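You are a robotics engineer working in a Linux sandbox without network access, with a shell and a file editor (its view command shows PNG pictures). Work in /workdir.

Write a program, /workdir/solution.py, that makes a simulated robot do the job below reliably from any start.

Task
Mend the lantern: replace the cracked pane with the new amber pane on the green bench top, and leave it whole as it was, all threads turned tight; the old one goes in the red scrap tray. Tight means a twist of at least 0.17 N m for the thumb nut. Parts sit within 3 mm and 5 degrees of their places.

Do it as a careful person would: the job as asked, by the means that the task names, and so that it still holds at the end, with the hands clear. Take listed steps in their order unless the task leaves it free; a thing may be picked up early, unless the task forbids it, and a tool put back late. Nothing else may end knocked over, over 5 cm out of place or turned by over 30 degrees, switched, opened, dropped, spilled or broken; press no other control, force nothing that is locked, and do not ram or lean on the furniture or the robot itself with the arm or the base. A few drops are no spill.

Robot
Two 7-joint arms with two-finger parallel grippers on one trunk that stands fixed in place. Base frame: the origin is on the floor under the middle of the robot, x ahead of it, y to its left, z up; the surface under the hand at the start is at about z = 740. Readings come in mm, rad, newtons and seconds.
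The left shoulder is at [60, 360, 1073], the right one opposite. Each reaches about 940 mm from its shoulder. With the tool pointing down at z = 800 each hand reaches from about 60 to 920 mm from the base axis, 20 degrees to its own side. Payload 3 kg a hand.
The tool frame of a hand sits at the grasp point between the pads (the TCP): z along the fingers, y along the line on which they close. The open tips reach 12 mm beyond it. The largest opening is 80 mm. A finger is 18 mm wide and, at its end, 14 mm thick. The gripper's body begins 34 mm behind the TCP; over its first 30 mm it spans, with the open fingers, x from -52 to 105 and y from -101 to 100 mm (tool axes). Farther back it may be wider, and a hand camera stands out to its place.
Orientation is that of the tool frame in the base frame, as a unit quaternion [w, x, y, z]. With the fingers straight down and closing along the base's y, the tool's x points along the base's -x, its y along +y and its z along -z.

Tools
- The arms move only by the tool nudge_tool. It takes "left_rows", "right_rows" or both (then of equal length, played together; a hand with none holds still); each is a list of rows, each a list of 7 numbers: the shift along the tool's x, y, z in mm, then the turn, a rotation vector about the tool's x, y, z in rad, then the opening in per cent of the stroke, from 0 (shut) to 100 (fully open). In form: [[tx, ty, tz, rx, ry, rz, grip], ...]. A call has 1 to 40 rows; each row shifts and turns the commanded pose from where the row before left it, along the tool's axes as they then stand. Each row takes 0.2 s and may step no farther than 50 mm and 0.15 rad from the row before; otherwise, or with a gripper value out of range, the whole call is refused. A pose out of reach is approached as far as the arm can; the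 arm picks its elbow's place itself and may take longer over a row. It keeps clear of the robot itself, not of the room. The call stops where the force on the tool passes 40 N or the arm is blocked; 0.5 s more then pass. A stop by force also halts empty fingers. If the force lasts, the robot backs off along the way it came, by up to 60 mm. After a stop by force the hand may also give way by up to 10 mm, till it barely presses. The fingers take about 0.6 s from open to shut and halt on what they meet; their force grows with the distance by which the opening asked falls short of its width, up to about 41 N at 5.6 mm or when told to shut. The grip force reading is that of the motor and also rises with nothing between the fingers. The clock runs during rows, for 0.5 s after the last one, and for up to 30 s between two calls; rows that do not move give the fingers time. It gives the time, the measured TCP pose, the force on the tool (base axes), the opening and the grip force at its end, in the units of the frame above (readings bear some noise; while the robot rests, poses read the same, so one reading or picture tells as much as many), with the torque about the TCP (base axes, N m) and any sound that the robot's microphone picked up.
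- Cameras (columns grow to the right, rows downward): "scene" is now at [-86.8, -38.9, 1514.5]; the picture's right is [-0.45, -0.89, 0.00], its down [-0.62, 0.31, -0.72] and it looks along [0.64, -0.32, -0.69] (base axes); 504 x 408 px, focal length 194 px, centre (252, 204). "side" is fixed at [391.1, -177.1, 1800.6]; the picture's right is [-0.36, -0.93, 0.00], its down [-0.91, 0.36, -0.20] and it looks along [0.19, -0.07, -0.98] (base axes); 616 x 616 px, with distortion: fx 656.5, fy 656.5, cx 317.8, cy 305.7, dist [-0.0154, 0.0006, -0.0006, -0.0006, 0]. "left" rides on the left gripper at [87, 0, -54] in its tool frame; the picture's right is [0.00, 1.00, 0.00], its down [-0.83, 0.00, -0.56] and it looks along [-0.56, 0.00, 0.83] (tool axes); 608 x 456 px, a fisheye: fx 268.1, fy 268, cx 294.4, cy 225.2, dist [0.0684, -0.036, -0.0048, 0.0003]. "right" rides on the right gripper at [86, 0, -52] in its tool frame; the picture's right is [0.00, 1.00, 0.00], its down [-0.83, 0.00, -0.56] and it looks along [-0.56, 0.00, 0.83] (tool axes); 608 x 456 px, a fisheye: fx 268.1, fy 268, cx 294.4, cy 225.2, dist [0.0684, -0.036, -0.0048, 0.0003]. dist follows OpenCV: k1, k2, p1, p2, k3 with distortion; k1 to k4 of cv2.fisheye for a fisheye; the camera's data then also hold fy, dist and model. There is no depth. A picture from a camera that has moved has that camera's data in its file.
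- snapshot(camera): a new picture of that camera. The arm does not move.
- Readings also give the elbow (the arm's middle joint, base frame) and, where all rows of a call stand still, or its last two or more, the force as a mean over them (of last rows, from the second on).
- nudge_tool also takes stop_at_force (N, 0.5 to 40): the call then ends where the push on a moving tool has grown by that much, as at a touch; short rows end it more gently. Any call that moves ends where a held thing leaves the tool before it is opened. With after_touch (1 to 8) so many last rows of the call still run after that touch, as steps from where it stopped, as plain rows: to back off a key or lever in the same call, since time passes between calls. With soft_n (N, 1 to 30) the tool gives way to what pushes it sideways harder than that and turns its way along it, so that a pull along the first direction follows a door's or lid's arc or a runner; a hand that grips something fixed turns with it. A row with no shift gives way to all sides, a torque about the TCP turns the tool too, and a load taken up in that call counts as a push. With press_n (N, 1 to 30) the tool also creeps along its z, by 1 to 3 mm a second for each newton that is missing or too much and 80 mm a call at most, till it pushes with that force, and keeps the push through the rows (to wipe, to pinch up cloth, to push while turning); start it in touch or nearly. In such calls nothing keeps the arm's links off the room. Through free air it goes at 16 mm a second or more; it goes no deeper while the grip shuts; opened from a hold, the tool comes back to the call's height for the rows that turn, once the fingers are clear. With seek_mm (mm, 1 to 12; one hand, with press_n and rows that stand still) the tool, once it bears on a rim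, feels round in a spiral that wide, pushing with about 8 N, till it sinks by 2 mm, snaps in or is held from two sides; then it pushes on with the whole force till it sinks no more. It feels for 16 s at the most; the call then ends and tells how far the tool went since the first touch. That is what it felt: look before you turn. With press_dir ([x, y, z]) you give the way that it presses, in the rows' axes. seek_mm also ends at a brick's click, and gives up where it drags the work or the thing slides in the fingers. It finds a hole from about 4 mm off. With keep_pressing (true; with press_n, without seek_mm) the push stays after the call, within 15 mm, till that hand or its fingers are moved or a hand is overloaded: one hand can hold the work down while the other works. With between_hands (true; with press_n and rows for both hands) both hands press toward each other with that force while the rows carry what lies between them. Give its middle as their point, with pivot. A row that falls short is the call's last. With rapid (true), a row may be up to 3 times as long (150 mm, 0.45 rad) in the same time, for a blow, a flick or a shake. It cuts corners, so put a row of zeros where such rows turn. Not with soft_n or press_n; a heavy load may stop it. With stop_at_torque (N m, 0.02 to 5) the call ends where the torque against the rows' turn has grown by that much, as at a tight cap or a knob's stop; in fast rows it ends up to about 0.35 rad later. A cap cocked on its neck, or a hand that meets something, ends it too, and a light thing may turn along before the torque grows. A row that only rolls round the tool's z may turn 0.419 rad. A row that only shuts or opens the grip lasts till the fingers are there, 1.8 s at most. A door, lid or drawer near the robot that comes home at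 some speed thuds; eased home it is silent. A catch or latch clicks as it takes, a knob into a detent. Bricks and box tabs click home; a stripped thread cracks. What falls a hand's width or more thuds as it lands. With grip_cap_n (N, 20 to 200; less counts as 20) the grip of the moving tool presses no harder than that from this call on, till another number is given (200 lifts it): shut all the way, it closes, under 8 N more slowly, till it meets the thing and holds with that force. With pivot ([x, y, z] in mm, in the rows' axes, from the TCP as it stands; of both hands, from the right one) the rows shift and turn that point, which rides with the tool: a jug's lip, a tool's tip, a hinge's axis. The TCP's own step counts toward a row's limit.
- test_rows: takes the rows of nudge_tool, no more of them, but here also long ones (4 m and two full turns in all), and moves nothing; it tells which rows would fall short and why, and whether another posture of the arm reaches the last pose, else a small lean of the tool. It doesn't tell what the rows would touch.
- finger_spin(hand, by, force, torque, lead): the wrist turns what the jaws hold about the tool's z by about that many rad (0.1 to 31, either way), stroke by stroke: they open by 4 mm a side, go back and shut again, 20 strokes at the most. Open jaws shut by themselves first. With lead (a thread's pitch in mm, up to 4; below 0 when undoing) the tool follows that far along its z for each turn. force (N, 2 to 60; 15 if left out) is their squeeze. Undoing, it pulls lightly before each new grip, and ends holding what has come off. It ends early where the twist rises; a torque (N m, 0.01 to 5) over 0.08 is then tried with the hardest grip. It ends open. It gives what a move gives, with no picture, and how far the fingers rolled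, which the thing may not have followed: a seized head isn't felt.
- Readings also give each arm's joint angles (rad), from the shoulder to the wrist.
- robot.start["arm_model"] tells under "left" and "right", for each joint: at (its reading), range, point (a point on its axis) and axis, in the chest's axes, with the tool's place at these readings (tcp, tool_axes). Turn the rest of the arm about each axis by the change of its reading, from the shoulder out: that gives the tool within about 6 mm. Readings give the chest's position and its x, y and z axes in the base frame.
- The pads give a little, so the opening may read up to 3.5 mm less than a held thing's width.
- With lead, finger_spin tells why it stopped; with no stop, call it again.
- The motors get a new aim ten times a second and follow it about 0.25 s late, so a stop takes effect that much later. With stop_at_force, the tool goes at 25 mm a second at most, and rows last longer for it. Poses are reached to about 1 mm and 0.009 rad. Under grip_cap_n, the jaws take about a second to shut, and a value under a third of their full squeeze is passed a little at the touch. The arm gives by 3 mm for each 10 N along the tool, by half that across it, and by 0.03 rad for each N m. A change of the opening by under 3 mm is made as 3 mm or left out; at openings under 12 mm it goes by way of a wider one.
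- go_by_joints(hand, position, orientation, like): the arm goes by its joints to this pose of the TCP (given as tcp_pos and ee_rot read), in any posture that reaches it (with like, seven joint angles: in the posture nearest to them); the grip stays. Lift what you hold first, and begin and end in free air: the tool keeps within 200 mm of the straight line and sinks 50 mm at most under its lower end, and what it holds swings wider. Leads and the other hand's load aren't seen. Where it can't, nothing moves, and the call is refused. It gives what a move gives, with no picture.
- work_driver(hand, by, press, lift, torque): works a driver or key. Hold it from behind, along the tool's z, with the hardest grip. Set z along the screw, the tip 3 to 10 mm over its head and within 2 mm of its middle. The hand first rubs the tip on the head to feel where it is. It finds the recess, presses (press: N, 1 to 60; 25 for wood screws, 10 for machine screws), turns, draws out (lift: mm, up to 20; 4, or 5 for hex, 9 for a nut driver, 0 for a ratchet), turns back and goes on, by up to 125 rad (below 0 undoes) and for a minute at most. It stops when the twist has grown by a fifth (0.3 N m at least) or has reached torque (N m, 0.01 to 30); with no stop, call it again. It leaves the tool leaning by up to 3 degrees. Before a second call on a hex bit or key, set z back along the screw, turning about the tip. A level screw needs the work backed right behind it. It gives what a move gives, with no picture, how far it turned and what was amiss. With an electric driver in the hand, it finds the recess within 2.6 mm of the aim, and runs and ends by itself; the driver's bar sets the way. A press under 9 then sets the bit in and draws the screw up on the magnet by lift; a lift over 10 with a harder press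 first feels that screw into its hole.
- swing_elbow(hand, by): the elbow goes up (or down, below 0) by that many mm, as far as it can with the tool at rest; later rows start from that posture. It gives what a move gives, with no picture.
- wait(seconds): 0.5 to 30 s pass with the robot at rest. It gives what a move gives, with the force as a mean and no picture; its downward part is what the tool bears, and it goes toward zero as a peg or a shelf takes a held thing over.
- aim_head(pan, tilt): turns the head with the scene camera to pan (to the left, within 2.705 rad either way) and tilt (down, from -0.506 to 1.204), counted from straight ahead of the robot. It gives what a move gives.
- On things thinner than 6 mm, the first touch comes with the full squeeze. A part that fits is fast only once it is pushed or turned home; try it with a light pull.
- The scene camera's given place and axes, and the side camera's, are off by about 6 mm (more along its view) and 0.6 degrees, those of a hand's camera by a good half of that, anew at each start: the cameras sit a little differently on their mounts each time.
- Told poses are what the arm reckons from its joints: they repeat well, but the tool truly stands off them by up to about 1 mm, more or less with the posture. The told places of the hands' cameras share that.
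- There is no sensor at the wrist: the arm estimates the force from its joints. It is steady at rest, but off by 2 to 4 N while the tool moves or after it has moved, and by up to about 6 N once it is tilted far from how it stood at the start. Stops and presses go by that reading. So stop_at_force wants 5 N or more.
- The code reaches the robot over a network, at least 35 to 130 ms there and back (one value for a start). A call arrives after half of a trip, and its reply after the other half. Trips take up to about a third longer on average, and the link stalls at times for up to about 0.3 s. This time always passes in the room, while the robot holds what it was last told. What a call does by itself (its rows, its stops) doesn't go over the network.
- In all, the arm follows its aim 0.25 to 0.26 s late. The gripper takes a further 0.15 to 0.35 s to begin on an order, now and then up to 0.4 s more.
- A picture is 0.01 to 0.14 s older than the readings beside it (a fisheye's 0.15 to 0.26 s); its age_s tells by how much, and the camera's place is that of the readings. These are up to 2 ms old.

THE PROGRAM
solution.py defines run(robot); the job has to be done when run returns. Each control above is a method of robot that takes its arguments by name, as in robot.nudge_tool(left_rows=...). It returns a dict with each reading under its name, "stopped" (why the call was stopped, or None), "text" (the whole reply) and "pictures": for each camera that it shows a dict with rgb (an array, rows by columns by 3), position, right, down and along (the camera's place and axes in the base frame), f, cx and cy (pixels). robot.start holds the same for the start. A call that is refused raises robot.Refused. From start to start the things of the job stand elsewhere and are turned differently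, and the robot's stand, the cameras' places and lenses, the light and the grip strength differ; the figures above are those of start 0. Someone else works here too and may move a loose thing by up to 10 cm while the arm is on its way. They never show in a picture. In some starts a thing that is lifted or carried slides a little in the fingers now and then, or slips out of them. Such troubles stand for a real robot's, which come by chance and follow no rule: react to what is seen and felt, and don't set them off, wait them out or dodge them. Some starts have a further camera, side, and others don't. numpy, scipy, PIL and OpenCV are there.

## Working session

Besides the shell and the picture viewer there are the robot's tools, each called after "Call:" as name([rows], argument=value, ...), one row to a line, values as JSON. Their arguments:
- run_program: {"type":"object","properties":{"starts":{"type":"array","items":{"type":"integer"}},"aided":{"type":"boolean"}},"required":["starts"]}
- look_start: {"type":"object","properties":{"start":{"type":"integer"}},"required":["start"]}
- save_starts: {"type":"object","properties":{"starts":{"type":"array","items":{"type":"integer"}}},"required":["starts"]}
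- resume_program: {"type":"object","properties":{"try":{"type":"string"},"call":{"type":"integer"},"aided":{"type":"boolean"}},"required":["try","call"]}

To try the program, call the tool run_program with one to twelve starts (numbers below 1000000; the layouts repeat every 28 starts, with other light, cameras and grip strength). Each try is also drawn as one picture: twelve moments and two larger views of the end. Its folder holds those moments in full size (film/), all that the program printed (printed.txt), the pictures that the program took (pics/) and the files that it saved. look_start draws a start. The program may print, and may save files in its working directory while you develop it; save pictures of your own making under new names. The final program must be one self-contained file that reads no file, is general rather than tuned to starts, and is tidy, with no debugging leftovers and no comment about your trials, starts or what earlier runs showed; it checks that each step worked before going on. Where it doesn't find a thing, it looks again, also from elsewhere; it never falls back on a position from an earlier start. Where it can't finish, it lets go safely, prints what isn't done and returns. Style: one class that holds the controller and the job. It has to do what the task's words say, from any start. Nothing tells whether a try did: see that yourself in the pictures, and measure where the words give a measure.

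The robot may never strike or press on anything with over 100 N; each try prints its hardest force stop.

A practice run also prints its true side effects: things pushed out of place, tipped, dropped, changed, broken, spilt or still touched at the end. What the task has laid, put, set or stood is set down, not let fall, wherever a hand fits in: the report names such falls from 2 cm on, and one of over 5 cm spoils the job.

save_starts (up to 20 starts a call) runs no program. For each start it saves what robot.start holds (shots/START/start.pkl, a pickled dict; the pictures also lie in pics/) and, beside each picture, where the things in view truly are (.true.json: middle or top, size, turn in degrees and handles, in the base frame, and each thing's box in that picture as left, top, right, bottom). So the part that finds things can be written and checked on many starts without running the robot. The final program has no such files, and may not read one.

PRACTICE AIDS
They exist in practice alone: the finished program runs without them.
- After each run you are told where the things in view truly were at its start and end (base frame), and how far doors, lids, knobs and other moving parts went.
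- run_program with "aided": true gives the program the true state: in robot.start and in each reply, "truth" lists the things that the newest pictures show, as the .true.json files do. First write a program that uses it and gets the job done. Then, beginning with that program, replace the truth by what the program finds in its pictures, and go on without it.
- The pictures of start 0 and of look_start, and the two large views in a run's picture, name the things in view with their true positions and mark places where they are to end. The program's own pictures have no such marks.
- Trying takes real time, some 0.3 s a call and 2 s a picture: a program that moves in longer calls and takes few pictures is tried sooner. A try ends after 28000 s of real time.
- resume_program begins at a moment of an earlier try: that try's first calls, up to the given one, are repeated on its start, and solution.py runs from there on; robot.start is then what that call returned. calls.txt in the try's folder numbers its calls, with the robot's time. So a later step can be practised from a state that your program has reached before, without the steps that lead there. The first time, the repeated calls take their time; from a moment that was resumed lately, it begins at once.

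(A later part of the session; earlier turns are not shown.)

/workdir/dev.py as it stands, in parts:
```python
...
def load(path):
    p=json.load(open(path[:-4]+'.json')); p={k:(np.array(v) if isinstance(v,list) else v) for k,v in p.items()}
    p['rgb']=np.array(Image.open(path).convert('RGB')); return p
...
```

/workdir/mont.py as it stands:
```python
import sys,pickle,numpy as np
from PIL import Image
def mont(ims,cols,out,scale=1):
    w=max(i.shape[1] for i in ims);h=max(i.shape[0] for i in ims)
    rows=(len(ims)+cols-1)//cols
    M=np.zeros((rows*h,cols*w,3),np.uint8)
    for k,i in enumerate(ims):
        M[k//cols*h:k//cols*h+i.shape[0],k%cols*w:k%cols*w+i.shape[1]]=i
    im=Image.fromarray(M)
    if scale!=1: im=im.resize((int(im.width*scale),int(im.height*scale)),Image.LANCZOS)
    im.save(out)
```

Call:
run_program(starts=[0,4,15,24,18,9,20,23], aided=true)

```text
start 0: the program ran to its end; ended at 39 s after 25 calls; force stops 0; side effects: none; picture: runs/009_start0/film.png
truly, at the start (base frame, mm): white lantern middle [621.0, -303.0, 807.0], turned -50.0 degrees; amber pane middle [588.0, -264.0, 795.0], turned 40.0 degrees; amber pane middle [620.0, -505.0, 791.0], turned -90.0 degrees; lantern frame middle [621.0, -303.0, 847.0], turned -50.0 degrees; lantern roof middle [621.0, -303.0, 878.0], turned -50.0 degrees; thumb nut middle [548.0, -297.0, 871.0], turned -50.0 degrees; thumb nut middle [695.0, -309.0, 871.0], turned -50.0 degrees; cracked pane middle [582.0, -337.0, 795.0], turned -50.0 degrees; red scrap tray top [480.0, -520.0, 744.0], turned -90.0 degrees; red scrap tray middle [480.0, -520.0, 752.0], turned -90.0 degrees
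truly, at the end (base frame, mm): white lantern middle [621.0, -303.0, 807.0], turned -50.0 degrees; amber pane middle [588.0, -264.0, 795.0], turned 40.0 degrees; amber pane middle [620.0, -505.0, 791.0], turned -90.0 degrees; lantern frame middle [621.0, -303.0, 847.0], turned -50.0 degrees; lantern roof middle [621.0, -303.0, 878.0], turned -50.0 degrees; thumb nut middle [548.0, -297.0, 871.0], turned -50.0 degrees; thumb nut middle [695.0, -309.0, 871.0], turned -50.0 degrees; cracked pane middle [582.0, -337.0, 795.0], turned -50.0 degrees; red scrap tray top [480.0, -520.0, 744.0], turned -90.0 degrees; red scrap tray middle [480.0, -520.0, 752.0], turned -90.0 degrees
2.0] -90.0
[15.9] go p [ 620.8 -303.3  970.7] err [-0.2 -0.3  0.7] [-0.    -0.004  0.001] F [-1.3, -0.1, 0.9] M [0.07, -0.02, -0.12] w 80.1 gf 0.1 | None
     white lantern [621.0, -303.0, 807.0] -50.0
     leaflet [815.0, -152.0, 885.0] -93.0
     red scrap tray [480.0, -520.0, 752.0] -90.0
[18.7] go p [ 621.6 -303.5  951.1] err [ 0.6 -0.5  1.1] [ 0.004  0.001 -0.006] F [-1.9, -0.5, 1.0] M [0.2, 0.05, -0.04] w 80.1 gf 0.0 | None
[21.7] go p [ 621.5 -303.4  941.2] err [ 0.5 -0.4  1.2] [ 0.002  0.    -0.004] F [-0.5, 0.2, 1.6] M [0.14, -0.08, -0.09] w 80.1 gf 0.1 | None
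     white lantern [621.0, -303.0, 807.0] -50.0
     leaflet [815.0, -152.0, 885.0] -93.0
     red scrap tray [480.0, -520.0, 752.0] -90.0
[22.7] go p [ 621.5 -303.5  941.1] err [ 0.5 -0.5  1.1] [ 0.002  0.002 -0.002] F [-0.9, 0.5, 1.8] M [0.12, -0.09, -0.02] w 80.1 gf 0.1 | None
     white lantern [621.0, -303.0, 807.0] -50.0
     leaflet [815.0, -152.0, 885.0] -93.0
     red scrap tray [480.0, -520.0, 752.0] -90.0
[26.5] go p [ 621.2 -303.7  950.8] err [ 0.2 -0.7  0.8] [ 0.    -0.003 -0.003] F [-0.3, 1.2, 1.3] M [-0.1, -0.03, 0.04] w 80.1 gf 0.1 | None
     white lantern [621.0, -303.0, 807.0] -50.0
     leaflet [815.0, -152.0, 885.0] -93.0
     red scrap tray [480.0, -520.0, 752.0] -90.0
[30.4] go p [ 560.9 -303.6  960.9] err [-0.1 -0.6  0.9] [ 0.002  0.002 -0.   ] F [-0.7, -0.8, 0.4] M [0.13, 0.0, -0.02] w 80.1 gf 0.1 | None
     white lantern [621.0, -303.0, 807.0] -50.0
     leaflet [815.0, -152.0, 885.0] -93.0
     red scrap tray [480.0, -520.0, 752.0] -90.0
[32.8] go p [ 600.9 -303.8  971. ] err [-0.1 -0.8  1. ] [ 0.002 -0.003  0.   ] F [-2.3, 1.0, 1.7] M [-0.06, 0.01, -0.1] w 80.1 gf 0.1 | None
     white lantern [621.0, -303.0, 807.0] -50.0
     leaflet [815.0, -152.0, 885.0] -93.0
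     red scrap tray [480.0, -520.0, 752.0] -90.0
[35.0] go p [ 491.2 -303.6  900.8] err [ 0.2 -0.6  0.8] [ 0.    -0.004  0.   ] F [-1.9, 1.3, 0.2] M [-0.09, -0.11, -0.07] w 80.1 gf 0.2 | None
     white lantern [621.0, -303.0, 807.0] -50.0
     red scrap tray [480.0, -520.0, 752.0] -90.0
     leaflet [815.0, -152.0, 885.0] -93.0
[36.2] go p [ 490.9 -303.4 1000.2] err [-0.1 -0.4  0.2] [ 0.002 -0.006  0.002] F [-2.6, 1.6, 0.2] M [-0.21, -0.15, -0.13] w 80.1 gf 0.1 | None
[38.8] go p [ 520.8 -503.5 1000.5] err [-0.2 -0.5  0.5] [ 0.    -0.004  0.   ] F [-1.1, -0.6, 0.9] M [0.01, 0.04, -0.03] w 80.1 gf 0.1 | None
     white lantern [621.0, -303.0, 807.0] -50.0
     red scrap tray [480.0, -520.0, 752.0] -90.0

start 4: the program ran to its end; ended at 37 s after 25 calls; force stops 0; side effects: none; picture: runs/009_start4/film.png
truly, at the start (base frame, mm): white lantern middle [613.0, 298.0, 807.0], turned -113.0 degrees; amber pane middle [661.0, 278.0, 795.0], turned -113.0 degrees; amber pane middle [593.0, 250.0, 795.0], turned -23.0 degrees; amber pane middle [866.0, 81.0, 791.0], turned -45.0 degrees; lantern frame middle [613.0, 298.0, 847.0], turned -113.0 degrees; lantern roof middle [613.0, 298.0, 878.0], turned -113.0 degrees; thumb nut middle [585.0, 366.0, 871.0], turned -113.0 degrees; thumb nut middle [641.0, 230.0, 871.0], turned -113.0 degrees; cracked pane middle [565.0, 318.0, 795.0], turned -113.0 degrees; red scrap tray top [742.0, 50.0, 744.0], turned -133.0 degrees
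truly, at the end (base frame, mm): white lantern middle [613.0, 298.0, 807.0], turned -113.0 degrees; amber pane middle [661.0, 278.0, 795.0], turned -113.0 degrees; amber pane middle [593.0, 250.0, 795.0], turned -23.0 degrees; amber pane middle [866.0, 81.0, 791.0], turned -45.0 degrees; lantern frame middle [613.0, 298.0, 847.0], turned -113.0 degrees; lantern roof middle [613.0, 298.0, 878.0], turned -113.0 degrees; thumb nut middle [585.0, 366.0, 871.0], turned -113.0 degrees; thumb nut middle [641.0, 230.0, 871.0], turned -113.0 degrees; cracked pane middle [565.0, 318.0, 795.0], turned -113.0 degrees; red scrap tray top [742.0, 50.0, 744.0], turned -133.0 degrees; red scrap tray middle [742.0, 50.0, 752.0], turned -133.0 degrees; leaflet middle [742.0, 419.0, 885.0], turned -46.0 degrees
  297.5 955.8] err [  0.   -0.5 -14.2] [-0.001 -0.003 -1.009] F [-0.5, -0.6, 1.3] M [-0.01, -0.27, 0.21] w 80.0 gf 0.1 | None
     white lantern [613.0, 298.0, 807.0] -113.0
     leaflet [742.0, 419.0, 885.0] -46.0
     red scrap tray [742.0, 50.0, 752.0] -133.0
[16.6] go p [612.9 298.2 936.1] err [ -0.1   0.2 -13.9] [-0.004  0.002 -1.011] F [-0.5, -2.1, 1.0] M [0.23, -0.01, 0.05] w 80.0 gf 0.0 | None
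[19.5] go p [612.9 298.  926.4] err [ -0.1   0.  -13.6] [ 0.001  0.003 -1.012] F [0.6, -1.8, -0.8] M [0.05, 0.04, 0.04] w 80.0 gf 0.0 | None
     white lantern [613.0, 298.0, 807.0] -113.0
     leaflet [742.0, 419.0, 885.0] -46.0
     red scrap tray [742.0, 50.0, 752.0] -133.0
[20.6] go p [612.9 297.8 926.5] err [ -0.1  -0.2 -13.5] [-0.001  0.002 -1.008] F [0.4, -1.8, -0.8] M [0.05, 0.02, 0.03] w 80.0 gf 0.0 | None
     white lantern [613.0, 298.0, 807.0] -113.0
     leaflet [742.0, 419.0, 885.0] -46.0
     red scrap tray [742.0, 50.0, 752.0] -133.0
[24.5] go p [613.1 297.7 936. ] err [  0.1  -0.3 -14. ] [ 0.001  0.002 -1.004] F [-0.9, -1.8, 1.6] M [0.18, -0.14, -0.03] w 80.0 gf 0.0 | None
     white lantern [613.0, 298.0, 807.0] -113.0
     leaflet [742.0, 419.0, 885.0] -46.0
     red scrap tray [742.0, 50.0, 752.0] -133.0
[28.4] go p [554.4 310.9 946.4] err [-16.2  55.3 -13.6] [ 0.003 -0.001 -1.004] F [0.2, -1.8, -0.7] M [0.0, 0.04, -0.15] w 80.0 gf 0.0 | None
     white lantern [613.0, 298.0, 807.0] -113.0
     leaflet [742.0, 419.0, 885.0] -46.0
     red scrap tray [742.0, 50.0, 752.0] -133.0
[30.8] go p [593.4 301.7 956.2] err [ -5.5  17.8 -13.8] [ 0.002  0.002 -1.004] F [-0.6, -1.7, 1.9] M [0.26, -0.11, 0.09] w 80.0 gf 0.1 | None
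     white lantern [613.0, 298.0, 807.0] -113.0
     leaflet [742.0, 419.0, 885.0] -46.0
     red scrap tray [742.0, 50.0, 752.0] -133.0
[33.1] go p [485.9 326.3 886.1] err [-35.2 120.2 -13.9] [ 0.     0.    -1.006] F [0.3, -1.1, 0.2] M [0.11, -0.15, 0.09] w 80.0 gf 0.1 | None
     white lantern [613.0, 298.0, 807.0] -113.0
     leaflet [742.0, 419.0, 885.0] -46.0
     red scrap tray [742.0, 50.0, 752.0] -133.0
[34.4] go p [485.8 326.7 986. ] err [-35.3 120.6 -14. ] [ 0.003 -0.001 -1.004] F [-0.3, -1.9, -1.2] M [0.23, -0.08, 0.0] w 80.0 gf 0.0 | None
[36.9] go p [471.4 124.5 985.9] err [-212.3   38.6  -14.1] [ 0.     0.    -1.006] F [0.6, -0.2, -0.1] M [-0.01, 0.03, 0.06] w 80.0 gf 0.0 | None
     white lantern [613.0, 298.0, 807.0] -113.0
     red scrap tray [742.0, 50.0, 752.0] -133.0
     leaflet [742.0, 419.0, 885.0] -46.0

start 15: the program ran to its end; ended at 39 s after 25 calls; force stops 0; side effects: none; picture: runs/009_start15/film.png
truly, at the start (base frame, mm): white lantern middle [593.0, -220.0, 807.0], turned -61.0 degrees; amber pane middle [568.0, -175.0, 795.0], turned 29.0 degrees; amber pane middle [570.0, -605.0, 791.0], turned -90.0 degrees; lantern frame middle [593.0, -220.0, 847.0], turned -61.0 degrees; lantern roof middle [593.0, -220.0, 878.0], turned -61.0 degrees; thumb nut middle [522.0, -200.0, 871.0], turned -61.0 degrees; thumb nut middle [664.0, -240.0, 871.0], turned -61.0 degrees; cracked pane middle [547.0, -246.0, 795.0], turned -61.0 degrees; red scrap tray top [423.0, -524.0, 744.0], turned -47.0 degrees; red scrap tray middle [423.0, -524.0, 752.0], turned -47.0 degrees; leaflet middle [769.0, -150.0, 885.0], turned -90.0 degrees
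truly, at the end (base frame, mm): white lantern middle [593.0, -220.0, 807.0], turned -61.0 degrees; amber pane middle [568.0, -175.0, 795.0], turned 29.0 degrees; amber pane middle [570.0, -605.0, 791.0], turned -90.0 degrees; lantern frame middle [593.0, -220.0, 847.0], turned -61.0 degrees; lantern roof middle [593.0, -220.0, 878.0], turned -61.0 degrees; thumb nut middle [522.0, -200.0, 871.0], turned -61.0 degrees; thumb nut middle [664.0, -240.0, 871.0], turned -61.0 degrees; cracked pane middle [547.0, -246.0, 795.0], turned -61.0 degrees; red scrap tray top [423.0, -524.0, 744.0], turned -47.0 degrees; red scrap tray middle [423.0, -524.0, 752.0], turned -47.0 degrees; leaflet middle [769.0, -150.0, 885.0], turned -90.0 degrees
 592.7 -220.4  970.1] err [-0.3 -0.4  0.1] [ 0.     0.006 -0.003] F [-0.2, -3.0, 0.3] M [0.28, 0.02, -0.12] w 80.0 gf 0.0 | None
     white lantern [593.0, -220.0, 807.0] -61.0
     leaflet [769.0, -150.0, 885.0] -90.0
     red scrap tray [423.0, -524.0, 752.0] -47.0
[19.0] go p [ 592.2 -220.1  950.9] err [-0.8 -0.1  0.9] [0.001 0.001 0.   ] F [0.8, -2.2, -0.2] M [0.12, 0.11, 0.01] w 80.0 gf 0.1 | None
[21.9] go p [ 592.6 -221.   941.1] err [-0.4 -1.   1.1] [ 0.     0.002 -0.004] F [0.8, 0.0, -0.8] M [0.01, 0.15, 0.2] w 80.0 gf 0.0 | None
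     white lantern [593.0, -220.0, 807.0] -61.0
     leaflet [769.0, -150.0, 885.0] -90.0
     red scrap tray [423.0, -524.0, 752.0] -47.0
[23.0] go p [ 592.6 -221.   941. ] err [-0.4 -1.   1. ] [0.002 0.002 0.002] F [0.8, 0.0, -0.8] M [-0.01, 0.16, 0.18] w 80.0 gf 0.1 | None
     white lantern [593.0, -220.0, 807.0] -61.0
     leaflet [769.0, -150.0, 885.0] -90.0
     red scrap tray [423.0, -524.0, 752.0] -47.0
[26.8] go p [ 592.5 -220.3  950.9] err [-0.5 -0.3  0.9] [ 0.    -0.003 -0.003] F [-2.6, -0.8, 0.1] M [0.14, -0.25, -0.11] w 80.0 gf 0.1 | None
     white lantern [593.0, -220.0, 807.0] -61.0
     leaflet [769.0, -150.0, 885.0] -90.0
     red scrap tray [423.0, -524.0, 752.0] -47.0
[30.6] go p [ 532.2 -220.2  960.7] err [-0.8 -0.2  0.7] [0.001 0.002 0.004] F [-0.1, -0.8, 1.9] M [0.14, -0.07, -0.03] w 80.0 gf 0.0 | None
     white lantern [593.0, -220.0, 807.0] -61.0
     leaflet [769.0, -150.0, 885.0] -90.0
     red scrap tray [423.0, -524.0, 752.0] -47.0
[33.1] go p [ 572.5 -220.6  970.8] err [-0.5 -0.6  0.8] [-0.004 -0.001 -0.003] F [0.7, -1.2, -0.2] M [-0.04, 0.11, -0.09] w 80.0 gf 0.1 | None
     white lantern [593.0, -220.0, 807.0] -61.0
     leaflet [769.0, -150.0, 885.0] -90.0
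     red scrap tray [423.0, -524.0, 752.0] -47.0
[35.3] go p [ 462.3 -220.3  900.7] err [-0.7 -0.3  0.7] [-0.002  0.     0.   ] F [0.3, 0.9, 0.0] M [-0.15, -0.01, 0.02] w 80.0 gf 0.1 | None
     white lantern [593.0, -220.0, 807.0] -61.0
     leaflet [769.0, -150.0, 885.0] -90.0
     red scrap tray [423.0, -524.0, 752.0] -47.0
[36.6] go p [ 462.  -220.1 1000.6] err [-1.  -0.1  0.6] [0. 0. 0.] F [-1.0, -0.7, -0.6] M [-0.07, -0.13, -0.16] w 80.0 gf 0.1 | None
[39.1] go p [ 492.7 -420.1 1000.7] err [-0.3 -0.1  0.7] [-0.002  0.     0.   ] F [-0.3, -1.3, -0.1] M [-0.05, 0.02, -0.06] w 80.0 gf 0.1 | None
     white lantern [593.0, -220.0, 807.0] -61.0
     red scrap tray [423.0, -524.0, 752.0] -47.0
     leaflet [769.0, -150.0, 885.0] -90.0

start 24: the program ran to its end; ended at 36 s after 25 calls; force stops 0; side effects: none; picture: runs/009_start24/film.png
truly, at the start (base frame, mm): white lantern middle [707.0, 69.0, 807.0], turned -74.0 degrees; amber pane middle [693.0, 119.0, 795.0], turned 16.0 degrees; amber pane middle [722.0, 19.0, 795.0], turned 16.0 degrees; amber pane middle [902.0, -25.0, 791.0], turned -45.0 degrees; lantern frame middle [707.0, 69.0, 847.0], turned -74.0 degrees; lantern roof middle [707.0, 69.0, 878.0], turned -74.0 degrees; thumb nut middle [643.0, 105.0, 871.0], turned -74.0 degrees; thumb nut middle [772.0, 34.0, 871.0], turned -74.0 degrees; cracked pane middle [657.0, 55.0, 795.0], turned -74.0 degrees; red scrap tray top [813.0, -134.0, 744.0], turned -45.0 degrees; leaflet middle [741.0, 317.0, 885.0], turned -51.0 degrees; red scrap tray middle [813.0, -134.0, 752.0], turned -45.0 degrees
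truly, at the end (base frame, mm): white lantern middle [707.0, 69.0, 807.0], turned -74.0 degrees; amber pane middle [693.0, 119.0, 795.0], turned 16.0 degrees; amber pane middle [722.0, 19.0, 795.0], turned 16.0 degrees; amber pane middle [902.0, -25.0, 791.0], turned -45.0 degrees; lantern frame middle [707.0, 69.0, 847.0], turned -74.0 degrees; lantern roof middle [707.0, 69.0, 878.0], turned -74.0 degrees; thumb nut middle [643.0, 105.0, 871.0], turned -74.0 degrees; thumb nut middle [772.0, 34.0, 871.0], turned -74.0 degrees; cracked pane middle [657.0, 55.0, 795.0], turned -74.0 degrees; red scrap tray top [813.0, -134.0, 744.0], turned -45.0 degrees; red scrap tray middle [813.0, -134.0, 752.0], turned -45.0 degrees; leaflet middle [741.0, 317.0, 885.0], turned -51.0 degrees
4  69.1 953.9] err [ -0.6   0.1 -16.1] [ 0.001 -0.002 -1.553] F [-0.3, 1.1, 0.0] M [-0.11, -0.15, 0.11] w 80.2 gf 0.0 | None
     white lantern [707.0, 69.0, 807.0] -74.0
     leaflet [741.0, 317.0, 885.0] -51.0
     red scrap tray [813.0, -134.0, 752.0] -45.0
[15.8] go p [706.3  68.4 934.2] err [ -0.7  -0.6 -15.8] [-0.001  0.003 -1.561] F [0.1, 0.9, -1.2] M [-0.16, -0.08, 0.01] w 80.2 gf 0.1 | None
[18.8] go p [707.   68.6 923.9] err [  0.   -0.4 -16.1] [ 0.     0.    -1.559] F [-0.5, 0.1, -0.5] M [-0.16, 0.0, -0.13] w 80.2 gf 0.1 | None
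     white lantern [707.0, 69.0, 807.0] -74.0
     leaflet [741.0, 317.0, 885.0] -51.0
     red scrap tray [813.0, -134.0, 752.0] -45.0
[19.8] go p [707.   68.8 924.1] err [  0.   -0.2 -15.9] [ 0.     0.    -1.556] F [-0.2, -0.2, -0.4] M [-0.12, -0.05, -0.15] w 80.2 gf 0.0 | None
     white lantern [707.0, 69.0, 807.0] -74.0
     leaflet [741.0, 317.0, 885.0] -51.0
     red scrap tray [813.0, -134.0, 752.0] -45.0
[23.6] go p [706.7  68.2 933.7] err [ -0.3  -0.8 -16.3] [-0.002  0.001 -1.555] F [1.5, 2.5, -0.1] M [-0.27, 0.08, -0.06] w 80.2 gf 0.1 | None
     white lantern [707.0, 69.0, 807.0] -74.0
     leaflet [741.0, 317.0, 885.0] -51.0
     red scrap tray [813.0, -134.0, 752.0] -45.0
[27.5] go p [663.1 109.9 944. ] err [ -1.5  83.3 -16. ] [-0.     0.004 -1.556] F [2.3, 1.2, 0.3] M [-0.17, -0.11, 0.01] w 80.2 gf 0.2 | None
     white lantern [707.0, 69.0, 807.0] -74.0
     leaflet [741.0, 317.0, 885.0] -51.0
     red scrap tray [813.0, -134.0, 752.0] -45.0
[29.9] go p [692.2  82.7 953.7] err [ -0.7  27.8 -16.3] [ 0.001 -0.003 -1.555] F [-1.2, 2.9, -0.9] M [-0.33, -0.04, -0.07] w 80.2 gf 0.1 | None
     white lantern [707.0, 69.0, 807.0] -74.0
     leaflet [741.0, 317.0, 885.0] -51.0
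     red scrap tray [813.0, -134.0, 752.0] -45.0
[32.1] go p [613.6 159.2 884.4] err [ -1.5 182.1 -15.6] [ 0.004 -0.003 -1.552] F [0.9, 0.5, -0.7] M [-0.09, -0.02, -0.05] w 80.2 gf 0.0 | None
     white lantern [707.0, 69.0, 807.0] -74.0
     leaflet [741.0, 317.0, 885.0] -51.0
     red scrap tray [813.0, -134.0, 752.0] -45.0
[33.3] go p [613.  158.8 984.3] err [ -2.1 181.7 -15.7] [ 0.005 -0.005 -1.552] F [0.3, 1.7, -2.8] M [-0.16, 0.14, -0.26] w 80.2 gf 0.1 | None
[35.9] go p [495.9  -5.5 983.9] err [-281.8  137.6  -16.1] [ 0.004 -0.003 -1.552] F [-1.1, 2.5, 1.0] M [-0.28, -0.26, -0.07] w 80.2 gf 0.0 | None
     white lantern [707.0, 69.0, 807.0] -74.0
     red scrap tray [813.0, -134.0, 752.0] -45.0
     leaflet [741.0, 317.0, 885.0] -51.0

start 18: the program ran to its end; ended at 35 s after 25 calls; force stops 0; side effects: none; picture: runs/009_start18/film.png
truly, at the start (base frame, mm): white lantern middle [634.0, 257.0, 807.0], turned -36.0 degrees; amber pane middle [592.0, 288.0, 795.0], turned 54.0 degrees; amber pane middle [902.0, -25.0, 791.0], turned -45.0 degrees; lantern frame middle [634.0, 257.0, 847.0], turned -36.0 degrees; lantern roof middle [634.0, 257.0, 878.0], turned -36.0 degrees; thumb nut middle [561.0, 246.0, 871.0], turned -36.0 degrees; thumb nut middle [707.0, 268.0, 871.0], turned -36.0 degrees; cracked pane middle [603.0, 215.0, 795.0], turned -36.0 degrees; red scrap tray top [711.0, 24.0, 744.0], turned 119.0 degrees; light switch rocker middle [555.0, 697.0, 1193.0], turned to 7.0 degrees (shut -7.0, open 7.0); leaflet middle [748.0, 407.0, 885.0], turned -42.0 degrees
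truly, at the end (base frame, mm): white lantern middle [634.0, 257.0, 807.0], turned -36.0 degrees; amber pane middle [592.0, 288.0, 795.0], turned 54.0 degrees; amber pane middle [902.0, -25.0, 791.0], turned -45.0 degrees; lantern frame middle [634.0, 257.0, 847.0], turned -36.0 degrees; lantern roof middle [634.0, 257.0, 878.0], turned -36.0 degrees; thumb nut middle [561.0, 246.0, 871.0], turned -36.0 degrees; thumb nut middle [707.0, 268.0, 871.0], turned -36.0 degrees; cracked pane middle [603.0, 215.0, 795.0], turned -36.0 degrees; red scrap tray top [711.0, 24.0, 744.0], turned 119.0 degrees; red scrap tray middle [711.0, 24.0, 752.0], turned 119.0 degrees; leaflet middle [748.0, 407.0, 885.0], turned -42.0 degrees
truly, parts that move: light switch rocker turns from -7 (shut) to 7 (open) degrees: 7 at the start, 7 to 7 on the way, 7 at the end
0
[12.8] go p [633.8 256.7 954.4] err [ -0.2  -0.3 -15.6] [ 0.003  0.003 -1.121] F [0.6, 0.9, 1.5] M [-0.27, 0.2, -0.13] w 80.0 gf 0.1 | None
     white lantern [634.0, 257.0, 807.0] -36.0
     leaflet [748.0, 407.0, 885.0] -42.0
     red scrap tray [711.0, 24.0, 752.0] 119.0
[15.6] go p [634.2 257.8 934.9] err [  0.2   0.8 -15.1] [-0.003 -0.001 -1.116] F [0.4, 0.6, 1.3] M [-0.06, 0.1, -0.11] w 80.0 gf 0.0 | None
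[18.5] go p [633.9 257.6 924.4] err [ -0.1   0.6 -15.6] [-0.002  0.004 -1.117] F [-0.1, 1.3, 1.7] M [-0.13, 0.08, -0.21] w 80.0 gf 0.1 | None
     white lantern [634.0, 257.0, 807.0] -36.0
     leaflet [748.0, 407.0, 885.0] -42.0
     red scrap tray [711.0, 24.0, 752.0] 119.0
[19.5] go p [633.9 257.6 924.5] err [ -0.1   0.6 -15.5] [-0.003  0.001 -1.113] F [0.0, 1.3, 1.8] M [-0.13, 0.08, -0.21] w 80.0 gf 0.1 | None
     white lantern [634.0, 257.0, 807.0] -36.0
     leaflet [748.0, 407.0, 885.0] -42.0
     red scrap tray [711.0, 24.0, 752.0] 119.0
[23.3] go p [634.1 257.5 934.5] err [  0.1   0.5 -15.5] [ 0.001  0.002 -1.116] F [-0.2, -0.4, 2.0] M [0.0, -0.03, -0.11] w 80.0 gf 0.0 | None
     white lantern [634.0, 257.0, 807.0] -36.0
     leaflet [748.0, 407.0, 885.0] -42.0
     red scrap tray [711.0, 24.0, 752.0] 119.0
[27.1] go p [577.1 276.7 944.8] err [-14.5  62.1 -15.2] [-0.003 -0.003 -1.116] F [-0.3, 1.7, 0.4] M [-0.09, -0.04, -0.24] w 80.0 gf 0.1 | None
     white lantern [634.0, 257.0, 807.0] -36.0
     leaflet [748.0, 407.0, 885.0] -42.0
     red scrap tray [711.0, 24.0, 752.0] 119.0
[29.5] go p [615.  263.8 954.6] err [ -4.9  20.9 -15.4] [ 0.     0.003 -1.119] F [-1.0, 0.7, 2.2] M [-0.1, 0.02, -0.05] w 80.0 gf 0.1 | None
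     white lantern [634.0, 257.0, 807.0] -36.0
     leaflet [748.0, 407.0, 885.0] -42.0
     red scrap tray [711.0, 24.0, 752.0] 119.0
[31.7] go p [510.7 299.8 885.2] err [-31.4 134.7 -14.8] [ 0.002  0.001 -1.115] F [0.1, 0.7, 0.4] M [0.01, 0.04, -0.12] w 80.0 gf 0.1 | None
     white lantern [634.0, 257.0, 807.0] -36.0
     leaflet [748.0, 407.0, 885.0] -42.0
     red scrap tray [711.0, 24.0, 752.0] 119.0
[32.9] go p [510.7 299.7 985.1] err [-31.4 134.6 -14.9] [ 0.003 -0.001 -1.113] F [0.8, -0.3, -1.2] M [-0.02, 0.17, -0.19] w 80.0 gf 0.2 | None
[35.4] go p [475.  100.7 984.5] err [-229.7   55.8  -15.5] [ 0.003 -0.001 -1.115] F [-0.5, 0.1, 0.0] M [-0.18, -0.03, -0.21] w 80.0 gf 0.1 | None
     white lantern [634.0, 257.0, 807.0] -36.0
     red scrap tray [711.0, 24.0, 752.0] 119.0
     leaflet [748.0, 407.0, 885.0] -42.0

start 9: the program ran to its end; ended at 38 s after 25 calls; force stops 0; side effects: none; picture: runs/009_start9/film.png
truly, at the start (base frame, mm): white lantern middle [669.0, 48.0, 807.0], turned -33.0 degrees; amber pane middle [626.0, 76.0, 795.0], turned 57.0 degrees; amber pane middle [866.0, -60.0, 791.0], turned -45.0 degrees; lantern frame middle [669.0, 48.0, 847.0], turned -33.0 degrees; lantern roof middle [669.0, 48.0, 878.0], turned -33.0 degrees; thumb nut middle [597.0, 33.0, 871.0], turned -33.0 degrees; thumb nut middle [741.0, 63.0, 871.0], turned -33.0 degrees; cracked pane middle [641.0, 4.0, 795.0], turned -33.0 degrees; red scrap tray top [778.0, -170.0, 744.0], turned -45.0 degrees; leaflet middle [670.0, 388.0, 885.0], turned -48.0 degrees; light switch rocker middle [520.0, 662.0, 1193.0], turned to 7.0 degrees (shut -7.0, open 7.0); red scrap tray middle [778.0, -170.0, 752.0], turned -45.0 degrees
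truly, at the end (base frame, mm): white lantern middle [669.0, 48.0, 807.0], turned -33.0 degrees; amber pane middle [626.0, 76.0, 795.0], turned 57.0 degrees; amber pane middle [866.0, -60.0, 791.0], turned -45.0 degrees; lantern frame middle [669.0, 48.0, 847.0], turned -33.0 degrees; lantern roof middle [669.0, 48.0, 878.0], turned -33.0 degrees; thumb nut middle [597.0, 33.0, 871.0], turned -33.0 degrees; thumb nut middle [741.0, 63.0, 871.0], turned -33.0 degrees; cracked pane middle [641.0, 4.0, 795.0], turned -33.0 degrees; red scrap tray top [778.0, -170.0, 744.0], turned -45.0 degrees; red scrap tray middle [778.0, -170.0, 752.0], turned -45.0 degrees
truly, parts that move: light switch rocker turns from -7 (shut) to 7 (open) degrees: 7 at the start, 7 to 7 on the way, 7 at the end
     leaflet [670.0, 388.0, 885.0] -48.0
[13.1] go p [669.2  48.1 954.7] err [  0.2   0.1 -15.3] [-0.001  0.002 -1.559] F [1.6, -1.0, 0.6] M [0.15, 0.43, 0.02] w 80.2 gf 0.0 | None
     white lantern [669.0, 48.0, 807.0] -33.0
     red scrap tray [778.0, -170.0, 752.0] -45.0
     leaflet [670.0, 388.0, 885.0] -48.0
[16.1] go p [669.1  47.8 934.7] err [  0.1  -0.2 -15.3] [-0.002  0.001 -1.56 ] F [1.4, -1.4, 0.9] M [0.15, 0.31, 0.03] w 80.2 gf 0.0 | None
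[19.1] go p [669.   48.  924.5] err [  0.    0.  -15.5] [ 0.001  0.003 -1.567] F [1.3, -1.7, 1.0] M [-0.08, 0.11, 0.07] w 80.2 gf 0.0 | None
     white lantern [669.0, 48.0, 807.0] -33.0
     red scrap tray [778.0, -170.0, 752.0] -45.0
     leaflet [670.0, 388.0, 885.0] -48.0
[20.4] go p [669.   47.8 924.7] err [  0.   -0.2 -15.3] [ 0.     0.005 -1.562] F [1.1, -1.7, 1.1] M [-0.07, 0.09, 0.06] w 80.2 gf 0.1 | None
     white lantern [669.0, 48.0, 807.0] -33.0
     red scrap tray [778.0, -170.0, 752.0] -45.0
     leaflet [670.0, 388.0, 885.0] -48.0
[24.4] go p [669.5  48.2 934.5] err [  0.5   0.2 -15.5] [ 0.    0.   -1.56] F [0.6, -2.3, 1.0] M [0.31, 0.26, -0.12] w 80.2 gf 0.3 | None
     white lantern [669.0, 48.0, 807.0] -33.0
     red scrap tray [778.0, -170.0, 752.0] -45.0
     leaflet [670.0, 388.0, 885.0] -48.0
[28.4] go p [626.8  89.9 944.5] err [  0.2  84.3 -15.5] [-0.001 -0.001 -1.558] F [1.9, -0.4, 0.4] M [0.05, 0.17, 0.09] w 80.2 gf 0.1 | None
     white lantern [669.0, 48.0, 807.0] -33.0
     leaflet [670.0, 388.0, 885.0] -48.0
     red scrap tray [778.0, -170.0, 752.0] -45.0
[31.0] go p [654.9  62.2 954. ] err [  0.   28.3 -16. ] [ 0.     0.001 -1.559] F [-0.4, -1.7, 1.4] M [0.03, 0.07, -0.05] w 80.2 gf 0.0 | None
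     white lantern [669.0, 48.0, 807.0] -33.0
     red scrap tray [778.0, -170.0, 752.0] -45.0
     leaflet [670.0, 388.0, 885.0] -48.0
[33.4] go p [576.5 138.9 884.4] err [ -0.6 182.8 -15.6] [-0.    -0.005 -1.561] F [-0.9, -2.7, 1.4] M [0.21, -0.24, -0.02] w 80.2 gf 0.1 | None
     white lantern [669.0, 48.0, 807.0] -33.0
     leaflet [670.0, 388.0, 885.0] -48.0
     red scrap tray [778.0, -170.0, 752.0] -45.0
[34.8] go p [576.  139.1 985. ] err [ -1.1 183.  -15. ] [-0.    -0.005 -1.561] F [0.5, -0.5, 1.3] M [0.25, -0.03, 0.08] w 80.2 gf 0.1 | None
[37.5] go p [458.  -25.  984.3] err [-281.7  139.1  -15.7] [-0.    -0.005 -1.561] F [-1.1, -1.4, 1.7] M [0.08, -0.03, -0.03] w 80.2 gf 0.0 | None
     white lantern [669.0, 48.0, 807.0] -33.0
     red scrap tray [778.0, -170.0, 752.0] -45.0

start 20: the program ran to its end; ended at 38 s after 25 calls; force stops 0; side effects: none; picture: runs/009_start20/film.png
truly, at the start (base frame, mm): white lantern middle [480.0, -256.0, 807.0], turned -119.0 degrees; amber pane middle [505.0, -211.0, 795.0], turned -29.0 degrees; amber pane middle [455.0, -302.0, 795.0], turned -29.0 degrees; amber pane middle [570.0, -605.0, 791.0], turned -90.0 degrees; lantern frame middle [480.0, -256.0, 847.0], turned -119.0 degrees; lantern roof middle [480.0, -256.0, 878.0], turned -119.0 degrees; thumb nut middle [459.0, -186.0, 871.0], turned -119.0 degrees; thumb nut middle [500.0, -327.0, 871.0], turned -119.0 degrees; cracked pane middle [434.0, -231.0, 795.0], turned -119.0 degrees; red scrap tray top [430.0, -620.0, 744.0], turned -90.0 degrees; leaflet middle [667.0, -238.0, 885.0], turned -93.0 degrees; red scrap tray middle [430.0, -620.0, 752.0], turned -90.0 degrees
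truly, at the end (base frame, mm): white lantern middle [480.0, -256.0, 807.0], turned -119.0 degrees; amber pane middle [505.0, -211.0, 795.0], turned -29.0 degrees; amber pane middle [455.0, -302.0, 795.0], turned -29.0 degrees; amber pane middle [570.0, -605.0, 791.0], turned -90.0 degrees; lantern frame middle [480.0, -256.0, 847.0], turned -119.0 degrees; lantern roof middle [480.0, -256.0, 878.0], turned -119.0 degrees; thumb nut middle [459.0, -186.0, 871.0], turned -119.0 degrees; thumb nut middle [500.0, -327.0, 871.0], turned -119.0 degrees; cracked pane middle [434.0, -231.0, 795.0], turned -119.0 degrees; red scrap tray top [430.0, -620.0, 744.0], turned -90.0 degrees; red scrap tray middle [430.0, -620.0, 752.0], turned -90.0 degrees; leaflet middle [667.0, -238.0, 885.0], turned -93.0 degrees
70.2] err [-0.3 -0.4  0.2] [ 0.002 -0.002 -0.001] F [0.4, -0.4, 0.5] M [-0.08, -0.02, 0.15] w 80.0 gf 0.1 | None
     white lantern [480.0, -256.0, 807.0] -119.0
     leaflet [667.0, -238.0, 885.0] -93.0
     red scrap tray [430.0, -620.0, 752.0] -90.0
[18.0] go p [ 479.8 -256.4  950. ] err [-0.2 -0.4  0. ] [ 0.     0.003 -0.006] F [-0.2, 0.3, 1.2] M [0.13, 0.07, 0.1] w 80.0 gf 0.0 | None
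[21.0] go p [ 479.5 -256.1  941. ] err [-0.5 -0.1  1. ] [ 0.    -0.002 -0.002] F [-0.9, 0.3, 0.1] M [-0.24, -0.03, 0.12] w 80.0 gf 0.0 | None
     white lantern [480.0, -256.0, 807.0] -119.0
     leaflet [667.0, -238.0, 885.0] -93.0
     red scrap tray [430.0, -620.0, 752.0] -90.0
[22.0] go p [ 479.5 -256.1  940.9] err [-0.5 -0.1  0.9] [ 0.    -0.002  0.002] F [-0.9, 0.4, 0.1] M [-0.25, -0.04, 0.11] w 80.0 gf 0.0 | None
     white lantern [480.0, -256.0, 807.0] -119.0
     leaflet [667.0, -238.0, 885.0] -93.0
     red scrap tray [430.0, -620.0, 752.0] -90.0
[25.8] go p [ 479.7 -256.2  950.5] err [-0.3 -0.2  0.5] [-0.001 -0.001  0.001] F [-1.2, 0.0, 0.1] M [-0.05, -0.03, 0.13] w 80.0 gf 0.0 | None
     white lantern [480.0, -256.0, 807.0] -119.0
     leaflet [667.0, -238.0, 885.0] -93.0
     red scrap tray [430.0, -620.0, 752.0] -90.0
[29.6] go p [ 419.9 -256.2  960.6] err [-0.1 -0.2  0.6] [ 0.004 -0.    -0.001] F [1.4, 0.6, 1.6] M [-0.25, 0.09, 0.15] w 80.0 gf 0.0 | None
     white lantern [480.0, -256.0, 807.0] -119.0
     leaflet [667.0, -238.0, 885.0] -93.0
     red scrap tray [430.0, -620.0, 752.0] -90.0
[32.1] go p [ 460.1 -255.8  970.6] err [0.1 0.2 0.6] [-0.001 -0.001 -0.004] F [-0.7, -0.1, 0.4] M [-0.18, 0.11, 0.27] w 80.0 gf 0.0 | None
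     white lantern [480.0, -256.0, 807.0] -119.0
     leaflet [667.0, -238.0, 885.0] -93.0
     red scrap tray [430.0, -620.0, 752.0] -90.0
[34.3] go p [ 349.7 -256.2  900.3] err [-0.3 -0.2  0.3] [ 0.     0.002 -0.002] F [-0.8, 0.2, 0.5] M [-0.19, 0.12, 0.01] w 80.0 gf 0.0 | None
     white lantern [480.0, -256.0, 807.0] -119.0
     leaflet [667.0, -238.0, 885.0] -93.0
     red scrap tray [430.0, -620.0, 752.0] -90.0
[35.5] go p [ 349.3 -256.4 1000.7] err [-0.7 -0.4  0.7] [ 0.002 -0.002  0.   ] F [0.5, -0.7, -0.1] M [-0.07, 0.27, 0.27] w 80.0 gf 0.0 | None
[38.1] go p [ 379.  -455.8 1000. ] err [-1.   0.2  0. ] [ 0.     0.    -0.002] F [-0.4, 0.6, 0.5] M [-0.3, 0.18, 0.12] w 80.0 gf 0.0 | None
     white lantern [480.0, -256.0, 807.0] -119.0
     red scrap tray [430.0, -620.0, 752.0] -90.0
     leaflet [667.0, -238.0, 885.0] -93.0

start 23: the program ran to its end; ended at 41 s after 25 calls; force stops 0; side effects: none; picture: runs/009_start23/film.png
truly, at the start (base frame, mm): white lantern middle [447.0, -340.0, 807.0], turned -122.0 degrees; amber pane middle [474.0, -296.0, 795.0], turned -32.0 degrees; amber pane middle [420.0, -385.0, 795.0], turned -32.0 degrees; amber pane middle [570.0, -555.0, 791.0], turned -90.0 degrees; lantern frame middle [447.0, -340.0, 847.0], turned -122.0 degrees; lantern roof middle [447.0, -340.0, 878.0], turned -122.0 degrees; thumb nut middle [430.0, -269.0, 871.0], turned -122.0 degrees; thumb nut middle [464.0, -412.0, 871.0], turned -122.0 degrees; cracked pane middle [403.0, -313.0, 795.0], turned -122.0 degrees; red scrap tray top [430.0, -570.0, 744.0], turned -90.0 degrees; red scrap tray middle [430.0, -570.0, 752.0], turned -90.0 degrees; leaflet middle [713.0, -162.0, 885.0], turned -99.0 degrees
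truly, at the end (base frame, mm): white lantern middle [447.0, -340.0, 807.0], turned -122.0 degrees; amber pane middle [474.0, -296.0, 795.0], turned -32.0 degrees; amber pane middle [420.0, -385.0, 795.0], turned -32.0 degrees; amber pane middle [570.0, -555.0, 791.0], turned -90.0 degrees; lantern frame middle [447.0, -340.0, 847.0], turned -122.0 degrees; lantern roof middle [447.0, -340.0, 878.0], turned -122.0 degrees; thumb nut middle [430.0, -269.0, 871.0], turned -122.0 degrees; thumb nut middle [464.0, -412.0, 871.0], turned -122.0 degrees; cracked pane middle [403.0, -313.0, 795.0], turned -122.0 degrees; red scrap tray top [430.0, -570.0, 744.0], turned -90.0 degrees; red scrap tray middle [430.0, -570.0, 752.0], turned -90.0 degrees
 885.0] -99.0
[15.8] go p [ 446.8 -339.8  969.9] err [-0.2  0.2 -0.1] [ 0.004  0.002 -0.001] F [0.4, 0.5, 0.2] M [0.19, -0.02, -0.17] w 80.1 gf 0.1 | None
     white lantern [447.0, -340.0, 807.0] -122.0
     red scrap tray [430.0, -570.0, 752.0] -90.0
     leaflet [713.0, -162.0, 885.0] -99.0
[18.8] go p [ 446.6 -340.2  950.4] err [-0.4 -0.2  0.4] [ 0.001 -0.001 -0.006] F [-0.7, 0.9, 1.3] M [-0.12, -0.2, -0.04] w 80.1 gf 0.1 | None
[21.8] go p [ 447.  -339.7  940.3] err [0.  0.3 0.3] [ 0.002  0.    -0.004] F [-1.0, 1.0, 1.0] M [-0.03, -0.15, 0.01] w 80.1 gf 0.1 | None
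     white lantern [447.0, -340.0, 807.0] -122.0
     red scrap tray [430.0, -570.0, 752.0] -90.0
     leaflet [713.0, -162.0, 885.0] -99.0
[23.0] go p [ 446.7 -339.6  940.3] err [-0.3  0.4  0.3] [ 0.002 -0.002  0.   ] F [-1.2, 1.2, 0.9] M [-0.09, -0.21, 0.05] w 80.1 gf 0.1 | None
     white lantern [447.0, -340.0, 807.0] -122.0
     red scrap tray [430.0, -570.0, 752.0] -90.0
     leaflet [713.0, -162.0, 885.0] -99.0
[26.9] go p [ 446.7 -339.9  950.1] err [-0.3  0.1  0.1] [0.004 0.001 0.003] F [-0.6, 2.4, -0.2] M [-0.2, -0.1, -0.19] w 80.1 gf 0.0 | None
     white lantern [447.0, -340.0, 807.0] -122.0
     red scrap tray [430.0, -570.0, 752.0] -90.0
     leaflet [713.0, -162.0, 885.0] -99.0
[30.9] go p [ 386.9 -340.1  960. ] err [-0.1 -0.1  0. ] [ 0.002  0.002 -0.002] F [1.2, -0.3, 0.3] M [-0.07, 0.15, 0.1] w 80.1 gf 0.1 | None
     white lantern [447.0, -340.0, 807.0] -122.0
     red scrap tray [430.0, -570.0, 752.0] -90.0
     leaflet [713.0, -162.0, 885.0] -99.0
[33.5] go p [ 426.2 -339.8  970.4] err [-0.8  0.2  0.4] [-0.002 -0.001 -0.002] F [-0.6, 3.0, 2.4] M [0.01, 0.02, -0.26] w 80.1 gf 0.1 | None
     white lantern [447.0, -340.0, 807.0] -122.0
     red scrap tray [430.0, -570.0, 752.0] -90.0
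     leaflet [713.0, -162.0, 885.0] -99.0
[36.5] go p [ 316.8 -340.   900.1] err [-0.2  0.   0.1] [0.    0.    0.004] F [-0.3, 0.5, 0.7] M [0.06, -0.12, -0.16] w 80.1 gf 0.0 | None
     white lantern [447.0, -340.0, 807.0] -122.0
     red scrap tray [430.0, -570.0, 752.0] -90.0
     leaflet [713.0, -162.0, 885.0] -99.0
[37.9] go p [ 316.7 -340.3 1000.2] err [-0.3 -0.3  0.2] [ 0.002 -0.002  0.004] F [-2.8, 1.1, 0.6] M [-0.03, -0.36, -0.03] w 80.1 gf 0.1 | None
[40.5] go p [ 346.2 -540.  1000. ] err [-0.8  0.   0. ] [-0.002  0.002  0.002] F [-0.1, 3.1, 0.3] M [-0.2, -0.11, -0.22] w 80.1 gf 0.2 | None
     white lantern [447.0, -340.0, 807.0] -122.0
     red scrap tray [430.0, -570.0, 752.0] -90.0
```

```bash
cd /workdir; ls runs
```

```text
003_start0
004_start0
005_start0
006_start0
007_start0
008_start0
009_start0
009_start15
009_start18
009_start20
009_start23
009_start24
009_start4
009_start9
```

```bash
cd /workdir; python3 -c "
from dev import *
ims=[]
for s in range(28):
    d=pickle.load(open(f'shots/{s}/start.pkl','rb'))
    ims.append(d['pictures']['right']['rgb'][:400,20:590])
mont(ims,6,'my/a.png',0.55)
ims=[]
for s in [4,15,24,18,9,20,23,0]:
    L=pickle.load(open(f'runs/009_start{s}/log.pkl','rb'))
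    ims+= [l['pic']['rgb'][:400,60:540] for l in L if l['tag'] in('d1',)]
mont(ims,4,'my/b.png',0.95)
"
```

```text
(no output)
```

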